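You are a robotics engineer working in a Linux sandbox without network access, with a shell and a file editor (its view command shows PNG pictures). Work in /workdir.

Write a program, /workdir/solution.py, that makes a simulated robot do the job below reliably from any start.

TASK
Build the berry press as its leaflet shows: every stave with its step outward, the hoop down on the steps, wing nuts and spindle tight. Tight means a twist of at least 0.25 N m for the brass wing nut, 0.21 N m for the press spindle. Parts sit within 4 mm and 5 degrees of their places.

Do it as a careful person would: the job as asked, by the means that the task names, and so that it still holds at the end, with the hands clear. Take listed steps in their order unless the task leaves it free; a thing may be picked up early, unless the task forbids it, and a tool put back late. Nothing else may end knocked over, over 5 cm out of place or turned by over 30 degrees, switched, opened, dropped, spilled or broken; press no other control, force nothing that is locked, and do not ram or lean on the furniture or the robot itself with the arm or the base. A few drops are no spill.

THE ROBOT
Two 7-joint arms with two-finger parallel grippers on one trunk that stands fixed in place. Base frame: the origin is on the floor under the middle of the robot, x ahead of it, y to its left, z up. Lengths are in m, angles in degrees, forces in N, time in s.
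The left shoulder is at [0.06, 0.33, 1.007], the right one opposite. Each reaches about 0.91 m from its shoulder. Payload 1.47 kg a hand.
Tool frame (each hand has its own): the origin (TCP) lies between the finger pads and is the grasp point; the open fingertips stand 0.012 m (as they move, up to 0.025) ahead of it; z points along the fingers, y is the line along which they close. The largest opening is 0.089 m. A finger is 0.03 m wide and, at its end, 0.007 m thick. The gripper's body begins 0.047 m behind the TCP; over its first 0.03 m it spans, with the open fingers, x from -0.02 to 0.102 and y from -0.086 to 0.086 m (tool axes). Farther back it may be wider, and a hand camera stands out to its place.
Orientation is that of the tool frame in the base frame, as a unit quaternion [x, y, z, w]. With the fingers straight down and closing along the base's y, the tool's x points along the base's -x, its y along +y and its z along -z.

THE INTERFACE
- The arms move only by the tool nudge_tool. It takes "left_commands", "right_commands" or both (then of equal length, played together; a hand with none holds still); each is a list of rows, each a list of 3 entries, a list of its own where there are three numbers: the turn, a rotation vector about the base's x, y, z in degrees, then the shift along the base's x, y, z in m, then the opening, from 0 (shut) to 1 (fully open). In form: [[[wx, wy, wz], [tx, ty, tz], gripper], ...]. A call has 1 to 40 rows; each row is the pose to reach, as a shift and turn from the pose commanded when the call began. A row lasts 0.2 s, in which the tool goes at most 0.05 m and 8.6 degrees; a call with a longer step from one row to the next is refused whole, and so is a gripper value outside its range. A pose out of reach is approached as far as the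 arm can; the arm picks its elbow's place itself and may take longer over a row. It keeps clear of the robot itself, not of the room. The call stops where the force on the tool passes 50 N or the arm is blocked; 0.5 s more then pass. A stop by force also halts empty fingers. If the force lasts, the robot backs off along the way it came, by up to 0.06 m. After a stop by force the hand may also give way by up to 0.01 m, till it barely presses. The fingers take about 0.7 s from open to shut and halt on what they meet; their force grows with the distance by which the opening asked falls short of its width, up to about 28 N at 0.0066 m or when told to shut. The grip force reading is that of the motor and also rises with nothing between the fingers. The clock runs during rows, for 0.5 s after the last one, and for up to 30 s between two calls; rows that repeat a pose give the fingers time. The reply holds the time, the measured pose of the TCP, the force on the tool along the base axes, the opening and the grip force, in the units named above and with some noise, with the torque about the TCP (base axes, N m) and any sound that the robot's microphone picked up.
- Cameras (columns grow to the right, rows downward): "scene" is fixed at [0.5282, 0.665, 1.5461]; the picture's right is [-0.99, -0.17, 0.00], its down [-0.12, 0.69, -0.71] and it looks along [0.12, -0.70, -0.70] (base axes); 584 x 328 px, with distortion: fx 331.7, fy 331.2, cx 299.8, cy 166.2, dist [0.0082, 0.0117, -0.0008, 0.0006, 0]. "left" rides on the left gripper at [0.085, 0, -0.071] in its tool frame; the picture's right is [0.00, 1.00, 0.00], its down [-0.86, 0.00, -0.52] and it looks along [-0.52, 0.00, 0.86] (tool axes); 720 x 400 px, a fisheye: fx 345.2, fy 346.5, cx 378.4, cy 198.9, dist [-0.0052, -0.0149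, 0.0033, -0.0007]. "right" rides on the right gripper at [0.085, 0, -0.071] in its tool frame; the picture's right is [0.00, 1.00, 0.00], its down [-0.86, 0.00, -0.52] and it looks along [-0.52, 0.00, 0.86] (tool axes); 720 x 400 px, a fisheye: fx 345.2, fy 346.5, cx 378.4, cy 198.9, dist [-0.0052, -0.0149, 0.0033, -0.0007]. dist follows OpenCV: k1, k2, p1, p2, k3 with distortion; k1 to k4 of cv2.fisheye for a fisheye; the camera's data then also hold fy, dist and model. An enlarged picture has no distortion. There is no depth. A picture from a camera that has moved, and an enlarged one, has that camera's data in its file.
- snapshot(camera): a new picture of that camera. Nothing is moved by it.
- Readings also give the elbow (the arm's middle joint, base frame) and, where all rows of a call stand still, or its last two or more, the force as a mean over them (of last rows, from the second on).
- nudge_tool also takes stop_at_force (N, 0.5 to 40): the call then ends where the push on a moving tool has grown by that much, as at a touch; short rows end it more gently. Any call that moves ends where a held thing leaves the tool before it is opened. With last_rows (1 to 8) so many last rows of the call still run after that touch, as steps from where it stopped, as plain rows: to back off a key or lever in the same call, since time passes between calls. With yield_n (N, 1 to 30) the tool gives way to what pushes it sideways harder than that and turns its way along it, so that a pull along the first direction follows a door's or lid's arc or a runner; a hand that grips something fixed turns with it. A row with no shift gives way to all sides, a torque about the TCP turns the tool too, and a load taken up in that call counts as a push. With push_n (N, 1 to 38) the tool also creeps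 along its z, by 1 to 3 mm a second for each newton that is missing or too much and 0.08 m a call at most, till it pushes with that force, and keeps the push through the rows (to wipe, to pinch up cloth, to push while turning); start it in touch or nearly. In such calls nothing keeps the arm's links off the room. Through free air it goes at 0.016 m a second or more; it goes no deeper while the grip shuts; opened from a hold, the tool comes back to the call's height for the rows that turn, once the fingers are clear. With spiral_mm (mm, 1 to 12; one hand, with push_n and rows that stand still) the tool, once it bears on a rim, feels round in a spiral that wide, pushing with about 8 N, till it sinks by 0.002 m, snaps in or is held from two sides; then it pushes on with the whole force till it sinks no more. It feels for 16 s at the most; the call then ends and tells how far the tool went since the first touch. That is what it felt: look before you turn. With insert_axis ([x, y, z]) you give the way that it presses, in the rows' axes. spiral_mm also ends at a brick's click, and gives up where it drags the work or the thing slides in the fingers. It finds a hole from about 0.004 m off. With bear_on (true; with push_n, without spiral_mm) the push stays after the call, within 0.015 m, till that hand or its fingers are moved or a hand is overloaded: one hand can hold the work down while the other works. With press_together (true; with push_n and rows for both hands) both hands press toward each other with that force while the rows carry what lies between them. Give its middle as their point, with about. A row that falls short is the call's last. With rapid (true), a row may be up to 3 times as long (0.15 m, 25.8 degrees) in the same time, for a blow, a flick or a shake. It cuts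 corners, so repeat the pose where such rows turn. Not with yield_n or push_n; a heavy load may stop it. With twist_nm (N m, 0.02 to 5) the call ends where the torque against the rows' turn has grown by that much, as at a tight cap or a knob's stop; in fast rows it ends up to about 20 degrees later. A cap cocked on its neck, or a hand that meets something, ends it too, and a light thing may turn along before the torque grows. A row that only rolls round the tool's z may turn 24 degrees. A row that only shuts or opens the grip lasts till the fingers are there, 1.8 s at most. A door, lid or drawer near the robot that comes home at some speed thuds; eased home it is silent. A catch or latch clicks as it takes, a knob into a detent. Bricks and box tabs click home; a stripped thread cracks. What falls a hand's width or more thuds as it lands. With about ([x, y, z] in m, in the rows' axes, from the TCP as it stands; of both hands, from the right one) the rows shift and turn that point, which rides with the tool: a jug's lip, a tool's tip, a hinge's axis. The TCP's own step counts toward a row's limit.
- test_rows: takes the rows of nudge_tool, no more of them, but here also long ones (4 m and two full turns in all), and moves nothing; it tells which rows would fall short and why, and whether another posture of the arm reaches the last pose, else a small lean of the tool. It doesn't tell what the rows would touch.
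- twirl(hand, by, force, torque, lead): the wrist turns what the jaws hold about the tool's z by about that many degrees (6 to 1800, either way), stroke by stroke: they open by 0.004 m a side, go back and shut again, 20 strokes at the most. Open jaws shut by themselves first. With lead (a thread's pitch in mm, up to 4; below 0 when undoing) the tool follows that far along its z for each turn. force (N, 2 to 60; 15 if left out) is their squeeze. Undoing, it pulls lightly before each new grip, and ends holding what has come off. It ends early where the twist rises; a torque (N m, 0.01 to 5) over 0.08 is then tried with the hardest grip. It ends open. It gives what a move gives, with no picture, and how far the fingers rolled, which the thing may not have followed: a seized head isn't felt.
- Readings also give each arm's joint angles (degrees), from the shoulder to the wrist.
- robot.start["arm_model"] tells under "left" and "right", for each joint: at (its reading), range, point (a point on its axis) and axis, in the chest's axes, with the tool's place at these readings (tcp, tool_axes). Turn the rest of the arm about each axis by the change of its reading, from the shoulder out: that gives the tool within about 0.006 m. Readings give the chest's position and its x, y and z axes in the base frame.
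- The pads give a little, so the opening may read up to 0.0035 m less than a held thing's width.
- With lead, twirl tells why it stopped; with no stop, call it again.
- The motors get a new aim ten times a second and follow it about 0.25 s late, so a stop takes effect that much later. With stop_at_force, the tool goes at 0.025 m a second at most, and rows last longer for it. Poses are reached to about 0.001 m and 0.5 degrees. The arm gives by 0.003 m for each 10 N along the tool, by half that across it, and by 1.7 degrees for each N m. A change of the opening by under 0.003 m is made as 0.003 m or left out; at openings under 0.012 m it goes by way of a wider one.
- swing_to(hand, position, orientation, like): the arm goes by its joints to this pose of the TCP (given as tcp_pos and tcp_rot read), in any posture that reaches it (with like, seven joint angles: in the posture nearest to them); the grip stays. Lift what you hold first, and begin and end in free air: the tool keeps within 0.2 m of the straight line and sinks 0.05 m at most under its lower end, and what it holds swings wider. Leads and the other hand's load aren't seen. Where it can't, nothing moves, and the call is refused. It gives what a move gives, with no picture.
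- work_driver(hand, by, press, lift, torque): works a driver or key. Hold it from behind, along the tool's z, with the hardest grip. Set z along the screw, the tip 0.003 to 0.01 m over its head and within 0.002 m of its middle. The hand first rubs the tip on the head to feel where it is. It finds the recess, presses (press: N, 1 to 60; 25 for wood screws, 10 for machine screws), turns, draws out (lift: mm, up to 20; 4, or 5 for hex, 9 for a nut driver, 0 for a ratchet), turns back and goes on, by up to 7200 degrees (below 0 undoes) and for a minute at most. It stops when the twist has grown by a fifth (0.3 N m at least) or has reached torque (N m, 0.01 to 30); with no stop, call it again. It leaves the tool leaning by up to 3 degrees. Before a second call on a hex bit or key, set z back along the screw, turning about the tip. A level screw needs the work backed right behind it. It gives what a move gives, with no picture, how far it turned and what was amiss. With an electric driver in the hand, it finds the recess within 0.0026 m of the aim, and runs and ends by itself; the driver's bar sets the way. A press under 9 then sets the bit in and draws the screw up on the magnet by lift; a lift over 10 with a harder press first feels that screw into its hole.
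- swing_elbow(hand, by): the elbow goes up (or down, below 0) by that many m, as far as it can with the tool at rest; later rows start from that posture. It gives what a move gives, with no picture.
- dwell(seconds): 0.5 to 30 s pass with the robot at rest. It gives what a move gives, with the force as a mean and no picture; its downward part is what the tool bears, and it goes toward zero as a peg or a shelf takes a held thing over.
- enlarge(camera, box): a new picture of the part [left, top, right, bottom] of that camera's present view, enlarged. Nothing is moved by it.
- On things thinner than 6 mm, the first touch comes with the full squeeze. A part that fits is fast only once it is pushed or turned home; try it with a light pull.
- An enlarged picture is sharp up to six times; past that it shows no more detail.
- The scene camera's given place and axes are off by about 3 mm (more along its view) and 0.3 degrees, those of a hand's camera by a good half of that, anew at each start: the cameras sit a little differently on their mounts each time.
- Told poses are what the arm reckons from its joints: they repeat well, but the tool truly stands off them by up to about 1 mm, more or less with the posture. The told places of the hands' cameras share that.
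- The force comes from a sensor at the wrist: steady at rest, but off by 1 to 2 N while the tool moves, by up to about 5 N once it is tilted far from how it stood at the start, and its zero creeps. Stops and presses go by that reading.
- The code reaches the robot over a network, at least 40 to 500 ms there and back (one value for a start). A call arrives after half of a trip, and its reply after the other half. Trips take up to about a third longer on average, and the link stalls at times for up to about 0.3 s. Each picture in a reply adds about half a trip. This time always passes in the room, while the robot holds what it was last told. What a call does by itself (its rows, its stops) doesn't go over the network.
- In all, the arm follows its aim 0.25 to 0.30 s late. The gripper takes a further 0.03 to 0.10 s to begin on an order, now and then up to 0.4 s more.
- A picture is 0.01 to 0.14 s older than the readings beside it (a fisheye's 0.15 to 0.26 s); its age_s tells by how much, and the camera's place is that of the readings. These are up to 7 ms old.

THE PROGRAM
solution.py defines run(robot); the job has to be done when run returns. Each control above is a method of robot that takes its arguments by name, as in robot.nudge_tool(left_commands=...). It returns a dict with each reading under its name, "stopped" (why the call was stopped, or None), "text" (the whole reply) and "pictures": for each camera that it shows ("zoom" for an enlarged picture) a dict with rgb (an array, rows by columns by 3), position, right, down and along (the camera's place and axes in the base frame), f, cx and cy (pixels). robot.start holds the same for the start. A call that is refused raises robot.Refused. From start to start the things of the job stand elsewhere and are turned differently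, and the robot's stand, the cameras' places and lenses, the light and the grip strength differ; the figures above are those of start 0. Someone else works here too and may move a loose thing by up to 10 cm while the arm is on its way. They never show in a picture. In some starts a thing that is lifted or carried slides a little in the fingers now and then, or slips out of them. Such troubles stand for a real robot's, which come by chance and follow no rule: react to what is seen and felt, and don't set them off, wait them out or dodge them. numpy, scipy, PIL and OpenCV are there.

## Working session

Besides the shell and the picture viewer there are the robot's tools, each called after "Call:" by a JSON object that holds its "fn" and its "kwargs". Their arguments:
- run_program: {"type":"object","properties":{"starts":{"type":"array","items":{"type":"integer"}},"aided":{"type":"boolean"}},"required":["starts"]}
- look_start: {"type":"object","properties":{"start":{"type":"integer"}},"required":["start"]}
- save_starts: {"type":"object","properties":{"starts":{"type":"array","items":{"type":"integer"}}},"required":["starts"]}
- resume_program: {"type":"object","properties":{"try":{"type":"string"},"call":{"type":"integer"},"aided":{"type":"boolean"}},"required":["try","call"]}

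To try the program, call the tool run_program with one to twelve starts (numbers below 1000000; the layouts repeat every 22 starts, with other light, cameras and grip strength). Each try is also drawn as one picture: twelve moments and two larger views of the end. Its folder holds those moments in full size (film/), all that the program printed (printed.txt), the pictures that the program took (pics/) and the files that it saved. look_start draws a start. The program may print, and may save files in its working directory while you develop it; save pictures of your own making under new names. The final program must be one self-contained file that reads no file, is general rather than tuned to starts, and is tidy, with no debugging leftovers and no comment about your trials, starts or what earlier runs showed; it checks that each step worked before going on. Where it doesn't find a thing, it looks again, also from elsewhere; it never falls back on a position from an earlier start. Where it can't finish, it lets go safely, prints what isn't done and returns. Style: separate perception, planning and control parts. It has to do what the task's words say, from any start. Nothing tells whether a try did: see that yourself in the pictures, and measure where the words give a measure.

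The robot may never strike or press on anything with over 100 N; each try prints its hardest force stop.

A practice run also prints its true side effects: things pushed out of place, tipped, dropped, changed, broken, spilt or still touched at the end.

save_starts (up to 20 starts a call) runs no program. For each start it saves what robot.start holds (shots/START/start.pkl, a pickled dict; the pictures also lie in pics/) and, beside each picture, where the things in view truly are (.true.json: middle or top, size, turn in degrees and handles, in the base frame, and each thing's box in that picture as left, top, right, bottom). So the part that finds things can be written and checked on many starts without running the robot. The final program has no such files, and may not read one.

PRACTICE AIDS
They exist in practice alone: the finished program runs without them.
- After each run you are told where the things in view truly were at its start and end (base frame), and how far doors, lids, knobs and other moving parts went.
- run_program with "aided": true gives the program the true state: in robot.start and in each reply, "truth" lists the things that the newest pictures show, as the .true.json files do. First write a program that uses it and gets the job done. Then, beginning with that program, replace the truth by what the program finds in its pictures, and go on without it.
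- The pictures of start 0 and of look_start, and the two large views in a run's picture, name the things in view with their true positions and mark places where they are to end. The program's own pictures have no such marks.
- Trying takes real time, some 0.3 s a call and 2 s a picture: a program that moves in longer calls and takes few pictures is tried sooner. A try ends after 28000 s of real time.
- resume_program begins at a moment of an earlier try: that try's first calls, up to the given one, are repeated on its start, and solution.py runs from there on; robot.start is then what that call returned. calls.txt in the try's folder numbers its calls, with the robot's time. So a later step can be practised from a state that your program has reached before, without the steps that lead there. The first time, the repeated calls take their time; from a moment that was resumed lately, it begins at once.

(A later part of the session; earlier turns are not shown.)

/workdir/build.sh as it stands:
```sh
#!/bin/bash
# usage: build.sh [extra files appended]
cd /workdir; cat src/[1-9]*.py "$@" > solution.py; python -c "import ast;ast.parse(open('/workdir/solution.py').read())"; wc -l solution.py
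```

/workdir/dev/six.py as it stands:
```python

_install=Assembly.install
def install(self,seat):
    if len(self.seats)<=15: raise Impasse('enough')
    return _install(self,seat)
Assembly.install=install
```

```bash
cd /workdir && cp tmp/solution_049.py solution.py; for s in 522 478 517 510; do echo == $s; grep -n "spiral\|SAVE\|PRINT" runs/050_start$s/log.txt | cut -c1-200; done; echo; awk '/SAVE.*install stave/{n++} n>=2' runs/050_start478/log.txt | cut -c1-230 | head -120
```

```text
== 522
21:== SAVE 20 survey real 130 cpu 61
32:== SAVE 28 lift_beam  real 164 cpu 62
74:== SAVE 65 draw_pan_near  real 342 cpu 104
88:== SAVE 76 lay_beam_aside  real 382 cpu 107
111:== SAVE 91 install stave 1 real 410 cpu 108
135:== SAVE 107 install stave 6 real 441 cpu 109
160:== SAVE 124 install stave 2 real 481 cpu 112
185:== SAVE 141 install stave 5 real 519 cpu 113
218:== SAVE 166 install stave 3 real 567 cpu 117
219:!! PRINT 166 Stopped, because enough. Not done: stave 4, stave 12, stave 11, stave 10, stave 9, stave 8, stave 7, hoop, plate, tube 1, tube 2, beam, wing nut 1, wing nut 2, spindle.
== 478
21:== SAVE 20 survey real 114 cpu 46
32:== SAVE 28 lift_beam  real 150 cpu 46
93:== SAVE 82 draw_pan_near  real 349 cpu 73
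107:== SAVE 93 lay_beam_aside  real 388 cpu 79
130:== SAVE 108 install stave 1 real 418 cpu 80
154:== SAVE 124 install stave 6 real 451 cpu 81
179:== SAVE 141 install stave 2 real 487 cpu 82
204:== SAVE 158 install stave 5 real 524 cpu 83
236:== SAVE 182 install stave 3 real 566 cpu 85
237:!! PRINT 182 Stopped, because enough. Not done: stave 4, stave 12, stave 11, stave 10, stave 9, stave 8, stave 7, hoop, plate, tube 1, tube 2, beam, wing nut 1, wing nut 2, spindle.
== 517
21:== SAVE 20 survey real 126 cpu 56
31:== SAVE 27 lift_beam  real 160 cpu 57
72:== SAVE 63 draw_pan_near  real 393 cpu 150
86:== SAVE 74 lay_beam_aside  real 454 cpu 155
109:== SAVE 89 install stave 1 real 484 cpu 156
133:== SAVE 105 install stave 2 real 518 cpu 157
163:== SAVE 124 install stave 6 real 559 cpu 162
189:== SAVE 142 install stave 3 real 606 cpu 164
215:== SAVE 160 install stave 5 real 653 cpu 166
216:!! PRINT 160 Stopped, because enough. Not done: stave 4, stave 12, stave 11, stave 10, stave 9, stave 8, stave 7, hoop, plate, tube 1, tube 2, beam, wing nut 1, wing nut 2, spindle.
== 510
21:== SAVE 20 survey real 110 cpu 43
31:== SAVE 27 lift_beam  real 144 cpu 44
53:== SAVE 46 draw_pan_near  real 216 cpu 51
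67:== SAVE 57 lay_beam_aside  real 256 cpu 57
90:== SAVE 72 install stave 1 real 287 cpu 58
114:== SAVE 88 install stave 2 real 319 cpu 59
141:== SAVE 107 install stave 3 real 371 cpu 63
164:== SAVE 122 install stave 6 real 404 cpu 64
188:== SAVE 138 install stave 4 real 441 cpu 66
189:!! PRINT 138 Stopped, because enough. Not done: stave 5, stave 12, stave 11, stave 10, stave 9, stave 8, stave 7, hoop, plate, tube 1, tube 2, beam, wing nut 1, wing nut 2, spindle.

== SAVE 124 install stave 6 real 451 cpu 81
#125 t297 nudge r 18  (499.9 -419.9 1060.2 y-13.2 t38.4) F 0.0 0.1 -0.1 M -0.03 0.01 -0.01 w28.1 j7 17  
#126 t301 nudge l 16  (547.4 143.1 895.0 y-5.2 t0.3) F 0.2 -0.1 0.2 M 0.01 0.03 0.02 w60.0 j7 13  
#127 look l [278, 83, 478, 283]
    refit stave (553.0 143.7 748.0 y-5.4 t0.2) moved 0.4 0.7 -0.0 rot -0.0 0.0 -0.2 score 0.92  TRUTH d -0.1 -0.2 0.5 dyaw -0.4 tilt 0
#128 t302 nudge l 2  (547.8 144.4 895.0 y-5.6 t0.3) F 0.2 -0.1 0.2 M 0.01 0.02 0.01 w28.1 j7 12  
#129 t305 nudge l 14 {'stop_at_force': 7} (547.6 144.7 834.7 y-5.6 t0.3) F 0.3 0.1 0.5 M -0.01 0.05 0.01 w28.1 j7 10  
#130 t307 nudge l 2  (547.6 144.8 834.8 y-5.6 t0.3) F 0.2 0.2 0.6 M 0.00 0.04 0.01 w14.0 j7 10  
#131 t308 nudge l 6  (547.7 145.2 875.2 y-5.6 t0.3) F 0.2 0.1 -0.1 M -0.01 0.02 0.00 w14.0 j7 11  
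#132 t312 nudge l 11  (590.7 -7.8 974.8 y-0.2 t0.3) F 0.4 0.0 0.1 M 0.00 0.06 0.02 w14.0 j7 29  
#133 t316 nudge l 18 {'stop_at_force': 7} (590.2 -7.1 890.2 y-0.2 t0.3) F 0.2 0.0 0.0 M 0.00 0.03 0.01 w14.0 j7 28  
#134 look l [178, 0, 578, 400]
    register pan (595.4 -77.6 739.9 y-44.8 t0.0) moved -0.2 -1.0 -0.2 rot 0.0 0.0 0.2 score 0.96  TRUTH d -1.3 -0.3 0.4 dyaw 0.2 tilt 0
#135 look r [147, 9, 373, 235]
    align pan moved -0.2 -0.1 -0.4 rot 0.01 0.17 -0.13 score 0.81
    held stave (594.2 -6.7 802.8 y-0.2 t0.8) moved -0.6 0.2 -0.6 rot -0.1 0.9 0.1 score 0.90 0.92 0.86 TRUTH d -1.1 0.2 -0.7 dyaw -0.2 tilt 0
#136 t317 nudge l 2  (589.3 -8.6 890.0 y0.3 t1.2) F 0.4 0.1 0.0 M -0.01 0.06 0.01 w14.0 j7 28  
#137 t321 nudge l 14 {'stop_at_force': 5} (589.6 -8.6 842.9 y0.3 t1.2) F 0.4 -0.1 0.7 M 0.02 0.04 0.01 w14.0 j7 28  the force on the tool changed by as much as w
#138 t322 nudge l 2  (589.6 -8.6 842.9 y0.3 t1.2) F 0.3 0.0 0.5 M 0.00 0.05 0.01 w28.1 j7 28  
#139 t326 nudge l 13 {'stop_at_force': 10} (588.3 -8.5 902.7 y0.3 t1.2) F 0.2 0.1 0.2 M -0.02 0.03 0.01 w28.1 j7 29  
#140 look l [178, 0, 578, 400]
    register pan (595.3 -77.7 740.0 y-44.8 t0.0) moved -0.1 -0.2 0.1 rot 0.0 0.0 0.0 score 0.93  TRUTH d -1.4 -0.5 0.5 dyaw 0.2 tilt 0
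#141 look r [147, 9, 373, 235]
    align pan moved -0.1 -0.0 -0.4 rot 0.01 0.17 -0.12 score 0.80
    seated stave (595.1 -8.6 755.4 y1.6 t0.1) moved 0.2 -0.2 -0.2 rot -0.2 0.3 1.2 score 0.87 0.91 0.84 TRUTH d -1.8 -0.5 -1.1 dyaw 1.6 tilt 0
== SAVE 141 install stave 2 real 487 cpu 82
#142 t331 nudge l 19  (500.3 419.8 1059.4 y13.1 t38.1) F 0.2 0.3 0.2 M 0.00 0.00 -0.01 w28.1 j7 -22  
#143 t334 nudge r 14  (551.2 -227.6 894.2 y5.7 t0.3) F 0.0 -0.7 0.0 M 0.09 0.02 0.01 w60.0 j7 30  
#144 look r [276, 81, 476, 281]
    refit stave (556.8 -226.6 747.0 y-172.9 t0.3) moved 0.2 0.9 0.0 rot 0.0 0.0 1.5 score 0.93  TRUTH d -1.2 -0.4 -0.5 dyaw 1.1 tilt 0
#145 t336 nudge r 2  (552.3 -226.6 894.1 y6.9 t0.3) F 0.3 -0.6 0.2 M 0.07 0.05 0.01 w28.1 j7 29  
#146 t339 nudge r 14 {'stop_at_force': 7} (552.2 -226.6 833.8 y6.9 t0.2) F 0.1 -0.6 0.1 M 0.08 0.02 0.01 w28.1 j7 33  TANGLED 132 -36 -114 117 -41 54 33 
#147 t340 nudge r 2  (552.2 -226.6 833.9 y6.9 t0.2) F -0.2 -0.4 0.2 M 0.07 -0.02 0.02 w14.0 j7 33  TANGLED 132 -36 -114 117 -41 54 33 
#148 t342 nudge r 6  (552.4 -226.1 874.0 y6.9 t0.2) F 0.2 -0.3 -0.4 M 0.03 0.04 0.01 w14.0 j7 30  
#149 t347 nudge r 21  (526.4 -73.1 974.7 y-89.8 t0.2) F 0.3 -0.6 -0.2 M 0.08 0.05 0.01 w14.0 j7 132  TANGLED 157 -21 -120 100 -19 70 132 
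#150 t352 nudge r 18 {'stop_at_force': 7} (525.8 -73.3 889.4 y-89.7 t0.2) F 0.0 -0.5 -0.2 M 0.07 0.01 0.01 w14.0 j7 136  TANGLED 160 -26 -125 108 -25 59 136 
#151 look r [178, 0, 578, 400]
    register pan (596.2 -76.9 740.2 y-44.9 t0.0) moved 0.8 0.9 0.3 rot 0.0 0.0 -0.2 score 0.92  TRUTH d -0.5 0.4 0.7 dyaw 0.1 tilt 0
#152 look l [451, 38, 651, 238]
    align pan moved -0.9 -2.7 0.9 rot -0.10 0.09 0.05 score 0.77
    held stave (525.2 -78.4 803.8 y90.4 t0.2) moved -0.4 -0.2 1.2 rot -0.0 -0.0 0.0 score 0.83 0.93 0.75 TRUTH d -0.7 0.8 0.3 dyaw 0.4 tilt 0
#153 t353 nudge r 2  (526.7 -71.9 889.5 y-89.8 t0.2) F 0.2 -0.2 -0.2 M 0.02 0.03 0.01 w14.0 j7 136  TANGLED 161 -27 -125 108 -26 59 136 
#154 t357 nudge r 15 {'stop_at_force': 5} (527.6 -71.8 841.9 y-89.7 t0.1) F -0.1 -0.1 0.4 M 0.02 -0.02 0.01 w14.0 j7 140  TANGLED 163 -32 -128 110 -31 54 140 the force on the tool changed by as much as w
#155 t358 nudge r 2  (527.6 -71.8 841.8 y-89.7 t0.1) F -0.2 -0.3 -0.1 M 0.03 -0.02 0.01 w28.1 j7 140  TANGLED 163 -32 -128 110 -31 54 140 
#156 t361 nudge r 13 {'stop_at_force': 10} (527.5 -71.7 901.7 y-89.7 t0.1) F 0.1 -0.6 -0.2 M 0.06 0.03 0.00 w28.1 j7 136  TANGLED 159 -27 -123 107 -26 61 136 
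#157 look r [178, 0, 578, 400]
    register pan (596.4 -76.8 740.2 y-45.0 t0.0) moved 0.3 0.1 -0.1 rot 0.0 0.0 -0.0 score 0.91  TRUTH d -0.3 0.5 0.7 dyaw 0.0 tilt 0
#158 look l [451, 38, 651, 238]
    align pan moved -1.3 -2.7 1.1 rot -0.07 0.08 0.09 score 0.77
    seated stave (527.2 -77.0 755.9 y90.4 t0.2) moved 0.0 -0.4 -0.3 rot 0.2 0.0 0.0 score 0.83 0.94 0.77 TRUTH d 0.2 0.9 -0.6 dyaw 0.4 tilt 0
== SAVE 158 install stave 5 real 524 cpu 83
#159 t365 nudge r 10 {'stop_at_force': 15} (527.8 -71.7 931.5 y-89.7 t0.1) F -0.1 -0.4 -0.1 M 0.04 0.00 0.00 w28.1 j7 135  TANGLED 158 -25 -120 104 -24 65 135 
#160 t366 swing r 0  (597.3 -112.4 1062.4 y-72.6 t21.7) F -0.2 -0.4 -0.6 M 0.05 -0.05 0.01 w28.1 j7 108  
#161 t368 swing r 0  (634.8 -166.4 1181.8 y-58.3 t39.5) F -0.3 0.0 -0.1 M -0.01 -0.04 -0.01 w28.1 j7 82  
#162 t369 swing r 0  (658.9 -211.3 1261.3 y-49.7 t53.0) F 0.2 0.1 -0.2 M -0.02 0.00 -0.01 w28.1 j7 52  
#163 t371 swing r 0  (688.5 -259.8 1297.1 y-37.5 t62.9) F -0.1 -0.1 -0.8 M 0.00 -0.10 0.01 w28.1 j7 26  
#164 t372 swing r 0  (721.1 -330.4 1304.0 y-0.4 t69.9) F -0.2 0.0 -0.6 M -0.02 -0.08 0.00 w28.1 j7 -0  
#165 t374 swing r 0  (617.5 -329.9 1153.3 y-0.1 t14.9) F 0.0 -0.2 0.1 M 0.01 0.01 0.01 w28.1 j7 -0  
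#166 t377 nudge r 12  (499.8 -420.3 1059.7 y-13.1 t38.3) F 0.1 0.2 -0.3 M -0.03 0.01 0.00 w28.1 j7 -33  
#167 t381 nudge l 15  (610.0 186.1 899.0 y-5.1 t7.5) F 0.3 0.0 0.5 M -0.01 0.03 0.01 w60.0 j7 0  
#168 look l [280, 61, 482, 263]
    refit stave (612.8 186.5 748.0 y-6.0 t0.3) moved 0.0 0.4 -0.0 rot -0.1 0.0 -0.9 score 0.88  TRUTH d -1.4 0.2 0.5 dyaw -1.0 tilt 0
#169 t382 nudge l 2  (610.0 186.1 899.4 y-6.1 t7.5) F 0.3 -0.2 0.3 M 0.03 0.04 0.00 w28.1 j7 -1  
#170 t386 nudge l 14 {'stop_at_force': 7} (609.9 185.8 839.5 y-6.1 t7.5) F 0.3 -0.2 0.5 M 0.03 0.04 0.00 w28.1 j7 -2  
#171 t387 nudge l 2  (609.8 185.7 839.6 y-6.1 t7.5) F 0.3 -0.3 0.5 M 0.01 0.04 0.00 w14.0 j7 -2  
#172 t389 nudge l 6  (610.3 186.2 879.1 y-6.1 t7.5) F 0.2 -0.1 0.0 M 0.01 0.03 0.00 w14.0 j7 -1  
#173 t392 nudge l 13  (559.3 -18.5 979.9 y30.1 t7.7) F 0.4 -0.1 0.2 M 0.02 0.04 0.01 w14.0 j7 54  
#174 t396 nudge l 19 {'stop_at_force': 7} (559.6 -17.9 894.8 y30.1 t7.7) F 0.2 -0.2 0.2 M 0.03 0.02 0.00 w14.0 j7 51  
#175 look l [178, 0, 578, 400]
    register pan (595.6 -77.8 740.1 y-44.8 t0.0) moved -0.8 -1.0 -0.0 rot 0.0 0.0 0.2 score 0.91  TRUTH d -1.1 -0.5 0.6 dyaw 0.2 tilt 0
#176 look r [146, 9, 372, 235]
    align pan moved -0.9 0.3 -0.6 rot 0.00 0.18 -0.10 score 0.81
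    held stave (561.1 -16.6 803.3 y30.1 t0.4) moved -0.3 0.1 0.1 rot -0.1 0.2 0.1 score 0.91 0.88 0.95 TRUTH d -1.5 -0.5 -0.2 dyaw 0.1 tilt 0
#177 t398 nudge l 2  (559.0 -19.6 895.0 y30.1 t7.7) F 0.2 0.0 0.1 M 0.01 0.02 0.00 w14.0 j7 51  
#178 t402 nudge l 14 {'stop_at_force': 5} (558.7 -19.6 847.5 y30.1 t7.7) F 0.2 0.1 0.7 M 0.02 -0.01 0.01 w14.0 j7 50  the force on the tool changed by as much as w
#179 t403 nudge l 2  (558.7 -19.6 847.5 y30.1 t7.7) F 0.2 -0.1 0.3 M 0.02 0.02 0.00 w28.1 j7 50  
#180 t406 nudge l 13 {'stop_at_force': 10} (558.8 -19.6 907.5 y30.1 t7.7) F 0.2 -0.2 0.2 M 0.03 0.01 -0.01 w28.1 j7 52  
#181 look l [178, 0, 578, 400]
    register pan (595.6 -78.1 739.9 y-44.8 t0.0) moved -0.0 -0.3 -0.2 rot 0.0 0.0 0.0 score 0.92  TRUTH d -1.1 -0.9 0.4 dyaw 0.2 tilt 0
#182 look r [146, 9, 372, 235]
    align pan moved -1.0 0.6 -0.4 rot -0.01 0.18 -0.12 score 0.81
    seated stave (560.6 -18.2 755.4 y30.3 t0.1) moved -0.1 -0.1 -0.5 rot 0.1 -0.5 0.2 score 0.91 0.87 0.93 TRUTH d -1.5 -0.2 -1.1 dyaw 0.3 tilt 0
== SAVE 182 install stave 3 real 566 cpu 85
!! PRINT 182 Stopped, because enough. Not done: stave 4, stave 12, stave 11, stave 10, stave 9, stave 8, stave 7, hoop, plate, tube 1, tube 2, beam, wing nut 1, wing nut 2, spindle.
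#183 t411 nudge l 20  (499.5 420.2 1060.1 y13.5 t38.3) F 0.3 0.3 0.2 M 0.00 0.02 -0.02 w28.1 j7 -11  
```

```bash
cd /workdir && sed -i 's/<=15/<=13/' dev/six.py && ./build.sh dev/trace.py dev/six.py
```

```text
2522 solution.py
```

Call:
{"fn": "run_program", "kwargs": {"starts": [522,478,517,510,494,537]}}

```text
start 522: the program ran to its end; ended at 589 s after 231 calls; force stops 0; side effects: none; picture: runs/051_start522/film.png
truly, at the start (base frame, m): berry press pan middle [0.752, -0.051, 0.825], turned 8.0 degrees; oak stave middle [0.562, 0.239, 0.8], turned -5.0 degrees; oak stave middle [0.558, 0.192, 0.8], turned -5.0 degrees; oak stave middle [0.553, 0.144, 0.8], turned -5.0 degrees; oak stave middle [0.618, 0.234, 0.8], turned -5.0 degrees; oak stave middle [0.614, 0.186, 0.8], turned -5.0 degrees; oak stave middle [0.609, 0.139, 0.8], turned -5.0 degrees; oak stave middle [0.558, -0.226, 0.8], turned -174.0 degrees; oak stave middle [0.563, -0.274, 0.8], turned -174.0 degrees; oak stave middle [0.569, -0.321, 0.8], turned -174.0 degrees; oak stave middle [0.613, -0.22, 0.8], turned -174.0 degrees; oak stave middle [0.619, -0.268, 0.8], turned -174.0 degrees; oak stave middle [0.624, -0.315, 0.8], turned -174.0 degrees; steel hoop middle [0.838, 0.233, 0.748], turned 173.0 degrees; round pressing plate middle [0.751, -0.266, 0.766], turned -84.0 degrees; oak cross beam middle [0.544, -0.047, 0.754], turned -91.0 degrees
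truly, at the end (base frame, m): berry press pan middle [0.596, -0.067, 0.825], turned -45.0 degrees; oak stave middle [0.562, 0.239, 0.8], turned -5.0 degrees; oak stave middle [0.542, -0.025, 0.809], turned 60.0 degrees; oak stave middle [0.602, 0.009, 0.809], turned 0.0 degrees; oak stave middle [0.663, -0.025, 0.809], turned -60.0 degrees; oak stave middle [0.568, 0.0, 0.809], turned 30.0 degrees; oak stave middle [0.637, 0.0, 0.809], turned -30.0 degrees; oak stave middle [0.533, -0.06, 0.808], turned 89.0 degrees; oak stave middle [0.563, -0.274, 0.8], turned -174.0 degrees; oak stave middle [0.569, -0.321, 0.8], turned -174.0 degrees; oak stave middle [0.542, -0.095, 0.809], turned 120.0 degrees; oak stave middle [0.619, -0.268, 0.8], turned -174.0 degrees; oak stave middle [0.624, -0.315, 0.8], turned -174.0 degrees; steel hoop middle [0.838, 0.233, 0.748], turned 173.0 degrees; round pressing plate middle [0.751, -0.266, 0.766], turned -84.0 degrees; oak cross beam middle [0.72, 0.15, 0.754], turned -80.0 degrees

start 478: the program ran to its end; ended at 564 s after 243 calls; force stops 0; side effects: none; picture: runs/051_start478/film.png
truly, at the start (base frame, m): berry press pan middle [0.752, -0.051, 0.825], turned 8.0 degrees; oak stave middle [0.562, 0.239, 0.8], turned -5.0 degrees; oak stave middle [0.558, 0.192, 0.8], turned -5.0 degrees; oak stave middle [0.553, 0.144, 0.8], turned -5.0 degrees; oak stave middle [0.618, 0.234, 0.8], turned -5.0 degrees; oak stave middle [0.614, 0.186, 0.8], turned -5.0 degrees; oak stave middle [0.609, 0.139, 0.8], turned -5.0 degrees; oak stave middle [0.558, -0.226, 0.8], turned -174.0 degrees; oak stave middle [0.563, -0.274, 0.8], turned -174.0 degrees; oak stave middle [0.569, -0.321, 0.8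], turned -174.0 degrees; oak stave middle [0.613, -0.22, 0.8], turned -174.0 degrees; oak stave middle [0.619, -0.268, 0.8], turned -174.0 degrees; oak stave middle [0.624, -0.315, 0.8], turned -174.0 degrees; steel hoop middle [0.838, 0.233, 0.748], turned 173.0 degrees; round pressing plate middle [0.751, -0.266, 0.766], turned -84.0 degrees; oak cross beam middle [0.544, -0.047, 0.754], turned -91.0 degrees
truly, at the end (base frame, m): berry press pan middle [0.592, -0.087, 0.825], turned -47.0 degrees; oak stave middle [0.562, 0.239, 0.8], turned -5.0 degrees; oak stave middle [0.54, -0.044, 0.809], turned 58.0 degrees; oak stave middle [0.601, -0.012, 0.809], turned -2.0 degrees; oak stave middle [0.66, -0.048, 0.809], turned -62.0 degrees; oak stave middle [0.566, -0.02, 0.809], turned 28.0 degrees; oak stave middle [0.635, -0.022, 0.809], turned -32.0 degrees; oak stave middle [0.529, -0.078, 0.809], turned 88.0 degrees; oak stave middle [0.563, -0.274, 0.8], turned -174.0 degrees; oak stave middle [0.569, -0.321, 0.8], turned -174.0 degrees; oak stave middle [0.538, -0.114, 0.809], turned 118.0 degrees; oak stave middle [0.619, -0.268, 0.8], turned -174.0 degrees; oak stave middle [0.624, -0.315, 0.8], turned -174.0 degrees; steel hoop middle [0.838, 0.233, 0.748], turned 173.0 degrees; round pressing plate middle [0.751, -0.266, 0.766], turned -84.0 degrees; oak cross beam middle [0.721, 0.069, 0.754], turned 0.0 degrees

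start 517: the program ran to its end; ended at 477 s after 193 calls; force stops 0; side effects: none; picture: runs/051_start517/film.png
truly, at the start (base frame, m): berry press pan middle [0.751, 0.102, 0.825], turned -91.0 degrees; oak stave middle [0.561, 0.401, 0.8], turned -12.0 degrees; oak stave middle [0.551, 0.354, 0.8], turned -12.0 degrees; oak stave middle [0.541, 0.307, 0.8], turned -12.0 degrees; oak stave middle [0.616, 0.39, 0.8], turned -12.0 degrees; oak stave middle [0.606, 0.343, 0.8], turned -12.0 degrees; oak stave middle [0.596, 0.296, 0.8], turned -12.0 degrees; oak stave middle [0.549, -0.088, 0.8], turned 173.0 degrees; oak stave middle [0.543, -0.136, 0.8], turned 173.0 degrees; oak stave middle [0.537, -0.183, 0.8], turned 173.0 degrees; oak stave middle [0.604, -0.095, 0.8], turned 173.0 degrees; oak stave middle [0.598, -0.143, 0.8], turned 173.0 degrees; oak stave middle [0.592, -0.19, 0.8], turned 173.0 degrees; steel hoop middle [0.783, 0.356, 0.748], turned 61.0 degrees; round pressing plate middle [0.729, -0.157, 0.766], turned -7.0 degrees; oak cross beam middle [0.568, 0.085, 0.754], turned -85.0 degrees
truly, at the end (base frame, m): berry press pan middle [0.592, 0.041, 0.825], turned -56.0 degrees; oak stave middle [0.665, 0.07, 0.809], turned -71.0 degrees; oak stave middle [0.532, 0.059, 0.809], turned 79.0 degrees; oak stave middle [0.613, 0.114, 0.809], turned -11.0 degrees; oak stave middle [0.547, 0.092, 0.809], turned 49.0 degrees; oak stave middle [0.577, 0.112, 0.809], turned 19.0 degrees; oak stave middle [0.645, 0.099, 0.809], turned -41.0 degrees; oak stave middle [0.549, -0.088, 0.8], turned 173.0 degrees; oak stave middle [0.543, -0.136, 0.8], turned 173.0 degrees; oak stave middle [0.537, -0.183, 0.8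], turned 173.0 degrees; oak stave middle [0.535, 0.024, 0.809], turned 110.0 degrees; oak stave middle [0.598, -0.143, 0.8], turned 173.0 degrees; oak stave middle [0.592, -0.19, 0.8], turned 173.0 degrees; steel hoop middle [0.783, 0.356, 0.748], turned 61.0 degrees; round pressing plate middle [0.729, -0.157, 0.766], turned -7.0 degrees; oak cross beam middle [0.64, 0.21, 0.754], turned -20.0 degrees

start 510: the program ran to its end; ended at 412 s after 172 calls; force stops 0; side effects: none; picture: runs/051_start510/film.png
truly, at the start (base frame, m): berry press pan middle [0.709, 0.093, 0.825], turned -90.0 degrees; oak stave middle [0.588, 0.417, 0.8], turned -11.0 degrees; oak stave middle [0.579, 0.369, 0.8], turned -11.0 degrees; oak stave middle [0.57, 0.322, 0.8], turned -11.0 degrees; oak stave middle [0.643, 0.406, 0.8], turned -11.0 degrees; oak stave middle [0.634, 0.359, 0.8], turned -11.0 degrees; oak stave middle [0.625, 0.312, 0.8], turned -11.0 degrees; oak stave middle [0.586, -0.082, 0.8], turned 178.0 degrees; oak stave middle [0.585, -0.13, 0.8], turned 178.0 degrees; oak stave middle [0.583, -0.178, 0.8], turned 178.0 degrees; oak stave middle [0.642, -0.084, 0.8], turned 178.0 degrees; oak stave middle [0.641, -0.132, 0.8], turned 178.0 degrees; oak stave middle [0.639, -0.18, 0.8], turned 178.0 degrees; steel hoop middle [0.781, 0.331, 0.748], turned -105.0 degrees; round pressing plate middle [0.788, -0.137, 0.766], turned 91.0 degrees; oak cross beam middle [0.545, 0.117, 0.754], turned -95.0 degrees
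truly, at the end (base frame, m): berry press pan middle [0.597, 0.062, 0.825], turned -63.0 degrees; oak stave middle [0.674, 0.081, 0.809], turned -78.0 degrees; oak stave middle [0.559, 0.118, 0.809], turned 42.0 degrees; oak stave middle [0.627, 0.132, 0.809], turned -17.0 degrees; oak stave middle [0.54, 0.087, 0.808], turned 72.0 degrees; oak stave middle [0.591, 0.134, 0.809], turned 13.0 degrees; oak stave middle [0.657, 0.113, 0.809], turned -48.0 degrees; oak stave middle [0.538, 0.051, 0.809], turned 102.0 degrees; oak stave middle [0.585, -0.13, 0.8], turned 178.0 degrees; oak stave middle [0.583, -0.178, 0.8], turned 178.0 degrees; oak stave middle [0.642, -0.084, 0.8], turned 178.0 degrees; oak stave middle [0.641, -0.132, 0.8], turned 178.0 degrees; oak stave middle [0.639, -0.18, 0.8], turned 178.0 degrees; steel hoop middle [0.781, 0.331, 0.748], turned -105.0 degrees; round pressing plate middle [0.788, -0.137, 0.766], turned 91.0 degrees; oak cross beam middle [0.701, 0.21, 0.754], turned 0.0 degrees

start 494: the program ran to its end; ended at 527 s after 200 calls; force stops 0; side effects: none; picture: runs/051_start494/film.png
truly, at the start (base frame, m): berry press pan middle [0.691, -0.005, 0.825], turned -86.0 degrees; oak stave middle [0.533, 0.277, 0.8], turned 0.0 degrees; oak stave middle [0.533, 0.229, 0.8], turned 0.0 degrees; oak stave middle [0.533, 0.181, 0.8], turned 0.0 degrees; oak stave middle [0.589, 0.276, 0.8], turned 0.0 degrees; oak stave middle [0.589, 0.228, 0.8], turned 0.0 degrees; oak stave middle [0.589, 0.18, 0.8], turned 0.0 degrees; oak stave middle [0.54, -0.197, 0.8], turned 178.0 degrees; oak stave middle [0.539, -0.245, 0.8], turned 178.0 degrees; oak stave middle [0.537, -0.292, 0.8], turned 178.0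 degrees; oak stave middle [0.596, -0.198, 0.8], turned 178.0 degrees; oak stave middle [0.595, -0.246, 0.8], turned 178.0 degrees; oak stave middle [0.593, -0.294, 0.8], turned 178.0 degrees; steel hoop middle [0.776, 0.261, 0.748], turned -1.0 degrees; round pressing plate middle [0.73, -0.223, 0.766], turned 175.0 degrees; oak cross beam middle [0.515, 0.001, 0.754], turned -89.0 degrees
truly, at the end (base frame, m): berry press pan middle [0.591, -0.067, 0.825], turned -62.0 degrees; oak stave middle [0.667, -0.047, 0.809], turned -77.0 degrees; oak stave middle [0.534, -0.042, 0.809], turned 73.0 degrees; oak stave middle [0.62, 0.004, 0.809], turned -17.0 degrees; oak stave middle [0.552, -0.012, 0.809], turned 43.0 degrees; oak stave middle [0.584, 0.005, 0.809], turned 14.0 degrees; oak stave middle [0.65, -0.015, 0.809], turned -47.0 degrees; oak stave middle [0.54, -0.197, 0.8], turned 178.0 degrees; oak stave middle [0.539, -0.245, 0.8], turned 178.0 degrees; oak stave middle [0.537, -0.292, 0.8], turned 178.0 degrees; oak stave middle [0.532, -0.078, 0.809], turned 103.0 degrees; oak stave middle [0.595, -0.246, 0.8], turned 178.0 degrees; oak stave middle [0.593, -0.294, 0.8], turned 178.0 degrees; steel hoop middle [0.776, 0.261, 0.748], turned -1.0 degrees; round pressing plate middle [0.73, -0.223, 0.766], turned 175.0 degrees; oak cross beam middle [0.66, 0.11, 0.754], turned 0.0 degrees

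start 537: the program ran to its end; ended at 458 s after 183 calls; force stops 0; side effects: none; picture: runs/051_start537/film.png
truly, at the start (base frame, m): berry press pan middle [0.705, 0.022, 0.825], turned -89.0 degrees; oak stave middle [0.548, 0.296, 0.8], turned -2.0 degrees; oak stave middle [0.546, 0.248, 0.8], turned -2.0 degrees; oak stave middle [0.545, 0.2, 0.8], turned -2.0 degrees; oak stave middle [0.604, 0.294, 0.8], turned -2.0 degrees; oak stave middle [0.602, 0.246, 0.8], turned -2.0 degrees; oak stave middle [0.601, 0.198, 0.8], turned -2.0 degrees; oak stave middle [0.565, -0.188, 0.8], turned -172.0 degrees; oak stave middle [0.572, -0.236, 0.8], turned -172.0 degrees; oak stave middle [0.578, -0.283, 0.8], turned -172.0 degrees; oak stave middle [0.621, -0.18, 0.8], turned -172.0 degrees; oak stave middle [0.627, -0.228, 0.8], turned -172.0 degrees; oak stave middle [0.634, -0.275, 0.8], turned -172.0 degrees; steel hoop middle [0.727, 0.28, 0.748], turned 2.0 degrees; round pressing plate middle [0.772, -0.196, 0.766], turned -92.0 degrees; oak cross beam middle [0.542, 0.018, 0.754], turned -89.0 degrees
truly, at the end (base frame, m): berry press pan middle [0.598, -0.057, 0.825], turned -47.0 degrees; oak stave middle [0.548, 0.296, 0.8], turned -2.0 degrees; oak stave middle [0.547, -0.013, 0.809], turned 58.0 degrees; oak stave middle [0.608, 0.019, 0.809], turned -2.0 degrees; oak stave middle [0.667, -0.018, 0.809], turned -62.0 degrees; oak stave middle [0.573, 0.011, 0.809], turned 27.0 degrees; oak stave middle [0.642, 0.008, 0.809], turned -32.0 degrees; oak stave middle [0.536, -0.048, 0.809], turned 87.0 degrees; oak stave middle [0.572, -0.236, 0.8], turned -172.0 degrees; oak stave middle [0.578, -0.283, 0.8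], turned -172.0 degrees; oak stave middle [0.544, -0.083, 0.809], turned 118.0 degrees; oak stave middle [0.627, -0.228, 0.8], turned -172.0 degrees; oak stave middle [0.634, -0.275, 0.8], turned -172.0 degrees; steel hoop middle [0.727, 0.28, 0.748], turned 2.0 degrees; round pressing plate middle [0.772, -0.196, 0.766], turned -92.0 degrees; oak cross beam middle [0.621, 0.109, 0.754], turned -20.0 degrees
```

```bash
cd /workdir && cp tmp/solution_049.py solution.py; for s in 522 478 517 510 494 537; do echo == $s; grep -B1 -A2 "spiral" runs/051_start$s/log.txt | cut -c1-330; grep "SAVE.*install\|PRINT" runs/051_start$s/log.txt | cut -c1-60; done
```

```text
== 522
#198 t508 nudge l 15 {'stop_at_force': 5} (542.9 -25.4 864.3 y60.0 t0.1) F 0.0 0.0 0.3 M 0.02 -0.01 -0.01 w14.0 j7 85  the force on the tool changed by as much as w
#199 t525 nudge l 3 {'push_n': 8, 'spiral_mm': 4} (545.3 -18.3 864.1 y63.1 t0.8) F -1.6 -0.7 9.2 M 0.11 0.37 -0.14 w14.0 j7 88  
   TEXT the left tool went since the first touch: [0.0021, 0.0071, 0.0001]
#200 t527 nudge l 5  (545.6 -15.9 886.9 y63.3 t1.0) F -0.1 0.0 -0.7 M 0.01 -0.02 -0.02 w14.0 j7 89 e 0.3 2.4 -6.6 SHORT J 60 32 -31 92 17 61 89 
!! PRINT 81 Setback: the stave needs another grasp.
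== SAVE 102 install stave 1 real 516 cpu 133
== SAVE 118 install stave 6 real 549 cpu 134
== SAVE 143 install stave 2 real 597 cpu 137
== SAVE 168 install stave 5 real 646 cpu 139
== SAVE 186 install stave 3 real 691 cpu 143
== SAVE 214 install stave 4 real 795 cpu 151
== SAVE 230 install stave 12 real 828 cpu 153
!! PRINT 230 Stopped, because enough. Not done: stave 11, st
== 478
#188 t428 nudge l 14 {'stop_at_force': 5} (566.0 -19.7 864.1 y-151.8 t0.1) F -0.4 0.1 1.1 M 0.02 0.03 0.00 w14.0 j7 -112  the force on the tool changed by as much as w
#189 t439 nudge l 3 {'push_n': 8, 'spiral_mm': 4} (568.6 -15.8 853.7 y-151.8 t1.7) F 0.1 -1.2 0.6 M 0.00 -0.02 -0.03 w14.0 j7 -114  it sank and bears again, or is held from two 
   TEXT the left tool went since the first touch: [0.0026, 0.0038, -0.0105]
#190 t440 nudge l 2  (568.6 -15.9 853.7 y-151.8 t1.7) F -0.2 -0.5 0.4 M 0.02 0.00 -0.03 w14.0 j7 -114  
#191 t441 nudge l 4 {'stop_at_force': 5} (568.7 -16.1 853.5 y-151.8 t1.8) F 0.3 -0.8 -0.1 M -0.01 -0.03 -0.01 w14.0 j7 -113  the force on the tool changed by as much as w
#192 t448 nudge l 3 {'push_n': 8, 'spiral_mm': 4} (567.8 -17.7 847.1 y-152.1 t0.2) F -0.2 -0.1 0.6 M 0.04 0.04 0.03 w14.0 j7 -112  it sank and bears again, or is held from two 
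   TEXT the left tool went since the first touch: [-0.0009, -0.0017, -0.0063]
#193 look l [178, 0, 578, 400]
--
#210 t483 nudge l 14 {'stop_at_force': 5} (540.2 -45.0 864.0 y57.5 t0.9) F 0.5 -0.2 0.8 M 0.03 0.07 0.02 w14.0 j7 93  the force on the tool changed by as much as w
#211 t500 nudge l 3 {'push_n': 8, 'spiral_mm': 4} (542.8 -38.0 863.8 y58.8 t0.5) F -9.2 8.9 10.7 M -0.09 -0.14 0.16 w14.0 j7 94  
   TEXT the left tool went since the first touch: [0.0025, 0.0068, -0.0002]
#212 t502 nudge l 5  (544.5 -41.4 888.5 y58.4 t0.7) F 0.0 0.0 -0.1 M -0.01 -0.01 0.00 w14.0 j7 94 e 1.7 -3.4 -4.6 SHORT J 42 32 -5 86 3 63 94 
== SAVE 108 install stave 1 real 451 cpu 81
== SAVE 124 install stave 6 real 481 cpu 82
== SAVE 141 install stave 2 real 517 cpu 83
== SAVE 165 install stave 5 real 566 cpu 85
== SAVE 198 install stave 3 real 655 cpu 87
== SAVE 226 install stave 4 real 753 cpu 94
== SAVE 242 install stave 12 real 786 cpu 95
!! PRINT 242 Stopped, because enough. Not done: stave 11, st
== 517
#169 t419 nudge l 15 {'stop_at_force': 5} (548.1 90.0 865.6 y50.2 t0.4) F -0.7 0.0 0.2 M 0.03 -0.07 0.03 w14.1 j7 75  the force on the tool changed by as much as w
#170 t433 nudge l 3 {'push_n': 8, 'spiral_mm': 4} (544.6 92.0 846.1 y49.7 t2.8) F 1.2 -1.0 0.0 M -0.03 -0.08 0.02 w14.1 j7 76  it sank and bears again, or is held from two 
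   TEXT the left tool went since the first touch: [-0.0037, 0.0017, -0.0193]
#171 look l [178, 0, 578, 400]
== SAVE 89 install stave 1 real 442 cpu 106
== SAVE 105 install stave 2 real 472 cpu 107
== SAVE 121 install stave 6 real 507 cpu 111
== SAVE 139 install stave 3 real 554 cpu 113
== SAVE 157 install stave 5 real 602 cpu 114
== SAVE 176 install stave 4 real 673 cpu 118
== SAVE 192 install stave 12 real 708 cpu 120
!! PRINT 192 Stopped, because enough. Not done: stave 11, st
== 510
== SAVE 72 install stave 1 real 321 cpu 59
== SAVE 88 install stave 2 real 355 cpu 61
== SAVE 107 install stave 3 real 411 cpu 65
== SAVE 122 install stave 6 real 442 cpu 66
== SAVE 138 install stave 4 real 476 cpu 68
== SAVE 155 install stave 5 real 519 cpu 69
== SAVE 171 install stave 12 real 556 cpu 71
!! PRINT 171 Stopped, because enough. Not done: stave 11, st
== 494
#118 t292 nudge l 14 {'stop_at_force': 5} (582.2 3.4 860.0 y-167.8 t7.2) F -0.3 0.2 -1.2 M 0.03 0.01 0.00 w14.0 j7 -143  the force on the tool changed by as much as w
#119 t310 nudge l 3 {'push_n': 8, 'spiral_mm': 4} (583.6 4.1 843.1 y-166.9 t10.3) F -8.6 0.3 8.9 M 0.07 0.42 0.02 w14.0 j7 -142  
   TEXT the left tool went since the first touch: [0.0011, 0.0006, -0.0002]
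#120 look l [178, 0, 578, 400]
--
#153 t383 nudge l 14 {'stop_at_force': 5} (552.7 -11.5 864.7 y43.5 t0.2) F 0.1 0.4 0.4 M 0.00 0.00 0.00 w14.0 j7 64  the force on the tool changed by as much as w
#154 t399 nudge l 3 {'push_n': 8, 'spiral_mm': 4} (546.8 -16.5 858.3 y43.0 t1.2) F 0.5 0.1 -0.1 M -0.08 -0.03 0.00 w14.0 j7 66  it sank and bears again, or is held from two 
   TEXT the left tool went since the first touch: [-0.0065, -0.0051, -0.006]
#155 t400 nudge l 2  (546.7 -16.6 858.3 y43.0 t1.2) F 0.6 0.7 -0.5 M -0.11 0.03 -0.01 w14.0 j7 66  
#156 t401 nudge l 5 {'stop_at_force': 5} (546.9 -16.7 858.3 y43.1 t1.2) F 0.7 0.6 -0.8 M -0.13 0.03 -0.01 w14.0 j7 66  the force on the tool changed by as much as w
#157 t418 nudge l 3 {'push_n': 8, 'spiral_mm': 4} (550.3 -13.8 853.2 y44.1 t0.6) F -1.8 -1.5 7.3 M -0.25 0.17 -0.19 w14.0 j7 66  
   TEXT the left tool went since the first touch: [0.0035, 0.0032, -0.0052]
#158 t421 nudge l 7  (551.3 -9.9 888.0 y44.7 t0.9) F 0.2 0.1 -0.5 M -0.01 0.02 0.00 w14.0 j7 68 e 1.0 3.9 -5.9 SHORT J 60 33 -32 90 19 64 68 
--
#164 t435 nudge l 15 {'stop_at_force': 5} (553.6 -11.2 865.3 y42.8 t2.5) F -0.6 0.6 0.1 M -0.05 -0.04 0.03 w14.0 j7 64  the force on the tool changed by as much as w
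#165 t452 nudge l 3 {'push_n': 8, 'spiral_mm': 4} (554.0 -6.4 865.7 y46.2 t1.5) F 3.4 -2.4 4.0 M -0.01 -0.02 -0.10 w14.0 j7 68  
   TEXT the left tool went since the first touch: [0.0, 0.0047, 0.0002]
#166 t454 nudge l 5  (550.9 -4.2 889.2 y46.4 t1.7) F 0.3 0.1 -0.7 M -0.02 0.03 0.00 w14.0 j7 69 e -3.1 2.2 -4.0 SHORT J 58 32 -30 91 19 63 69 
--
#176 t476 nudge l 14 {'stop_at_force': 5} (552.0 -12.6 862.2 y42.8 t2.2) F 0.0 0.3 -0.6 M -0.07 0.01 0.00 w14.0 j7 68  the force on the tool changed by as much as w
#177 t479 nudge l 3 {'push_n': 8, 'spiral_mm': 4} (552.7 -13.1 845.6 y43.1 t2.3) F -0.3 0.1 1.0 M -0.04 -0.03 0.02 w14.0 j7 68  it sank and bears again, or is held from two 
   TEXT the left tool went since the first touch: [0.0002, -0.0003, -0.0166]
#178 look l [178, 0, 578, 400]
== SAVE 72 install stave 1 real 345 cpu 62
== SAVE 88 install stave 2 real 380 cpu 63
== SAVE 104 install stave 6 real 414 cpu 64
== SAVE 125 install stave 3 real 490 cpu 69
== SAVE 141 install stave 5 real 529 cpu 71
== SAVE 183 install stave 4 real 724 cpu 78
== SAVE 199 install stave 12 real 762 cpu 80
!! PRINT 199 Stopped, because enough. Not done: stave 11, st
== 537
#156 t385 nudge l 14 {'stop_at_force': 5} (547.0 -11.9 863.8 y57.4 t0.1) F -0.7 -0.1 0.4 M 0.08 -0.08 0.03 w13.9 j7 87  the force on the tool changed by as much as w
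#157 t399 nudge l 3 {'push_n': 8, 'spiral_mm': 4} (538.8 -14.9 856.6 y57.7 t3.8) F -0.1 -0.4 0.3 M -0.09 -0.08 0.02 w13.9 j7 90  it sank and bears again, or is held from two 
   TEXT the left tool went since the first touch: [-0.0084, -0.003, -0.0073]
#158 t400 nudge l 2  (538.8 -14.9 856.6 y57.6 t3.9) F 0.0 0.3 -0.3 M -0.09 -0.06 0.02 w13.9 j7 90  
#159 t402 nudge l 5 {'stop_at_force': 5} (539.0 -15.0 856.5 y57.7 t3.8) F 0.0 0.3 -0.5 M -0.09 -0.08 0.02 w13.9 j7 90  the force on the tool changed by as much as w
#160 t410 nudge l 3 {'push_n': 8, 'spiral_mm': 4} (542.7 -11.9 850.1 y58.1 t3.1) F -0.9 -0.2 -0.9 M 0.08 0.04 -0.24 w13.9 j7 90  it sank and bears again, or is held from two 
   TEXT the left tool went since the first touch: [0.0033, 0.0036, -0.0062]
#161 look l [178, 0, 578, 400]
== SAVE 72 install stave 1 real 353 cpu 80
== SAVE 88 install stave 6 real 387 cpu 81
== SAVE 105 install stave 2 real 424 cpu 82
== SAVE 126 install stave 5 real 477 cpu 86
== SAVE 144 install stave 3 real 522 cpu 91
== SAVE 166 install stave 4 real 619 cpu 97
== SAVE 182 install stave 12 real 657 cpu 99
!! PRINT 182 Stopped, because enough. Not done: stave 11, st
```

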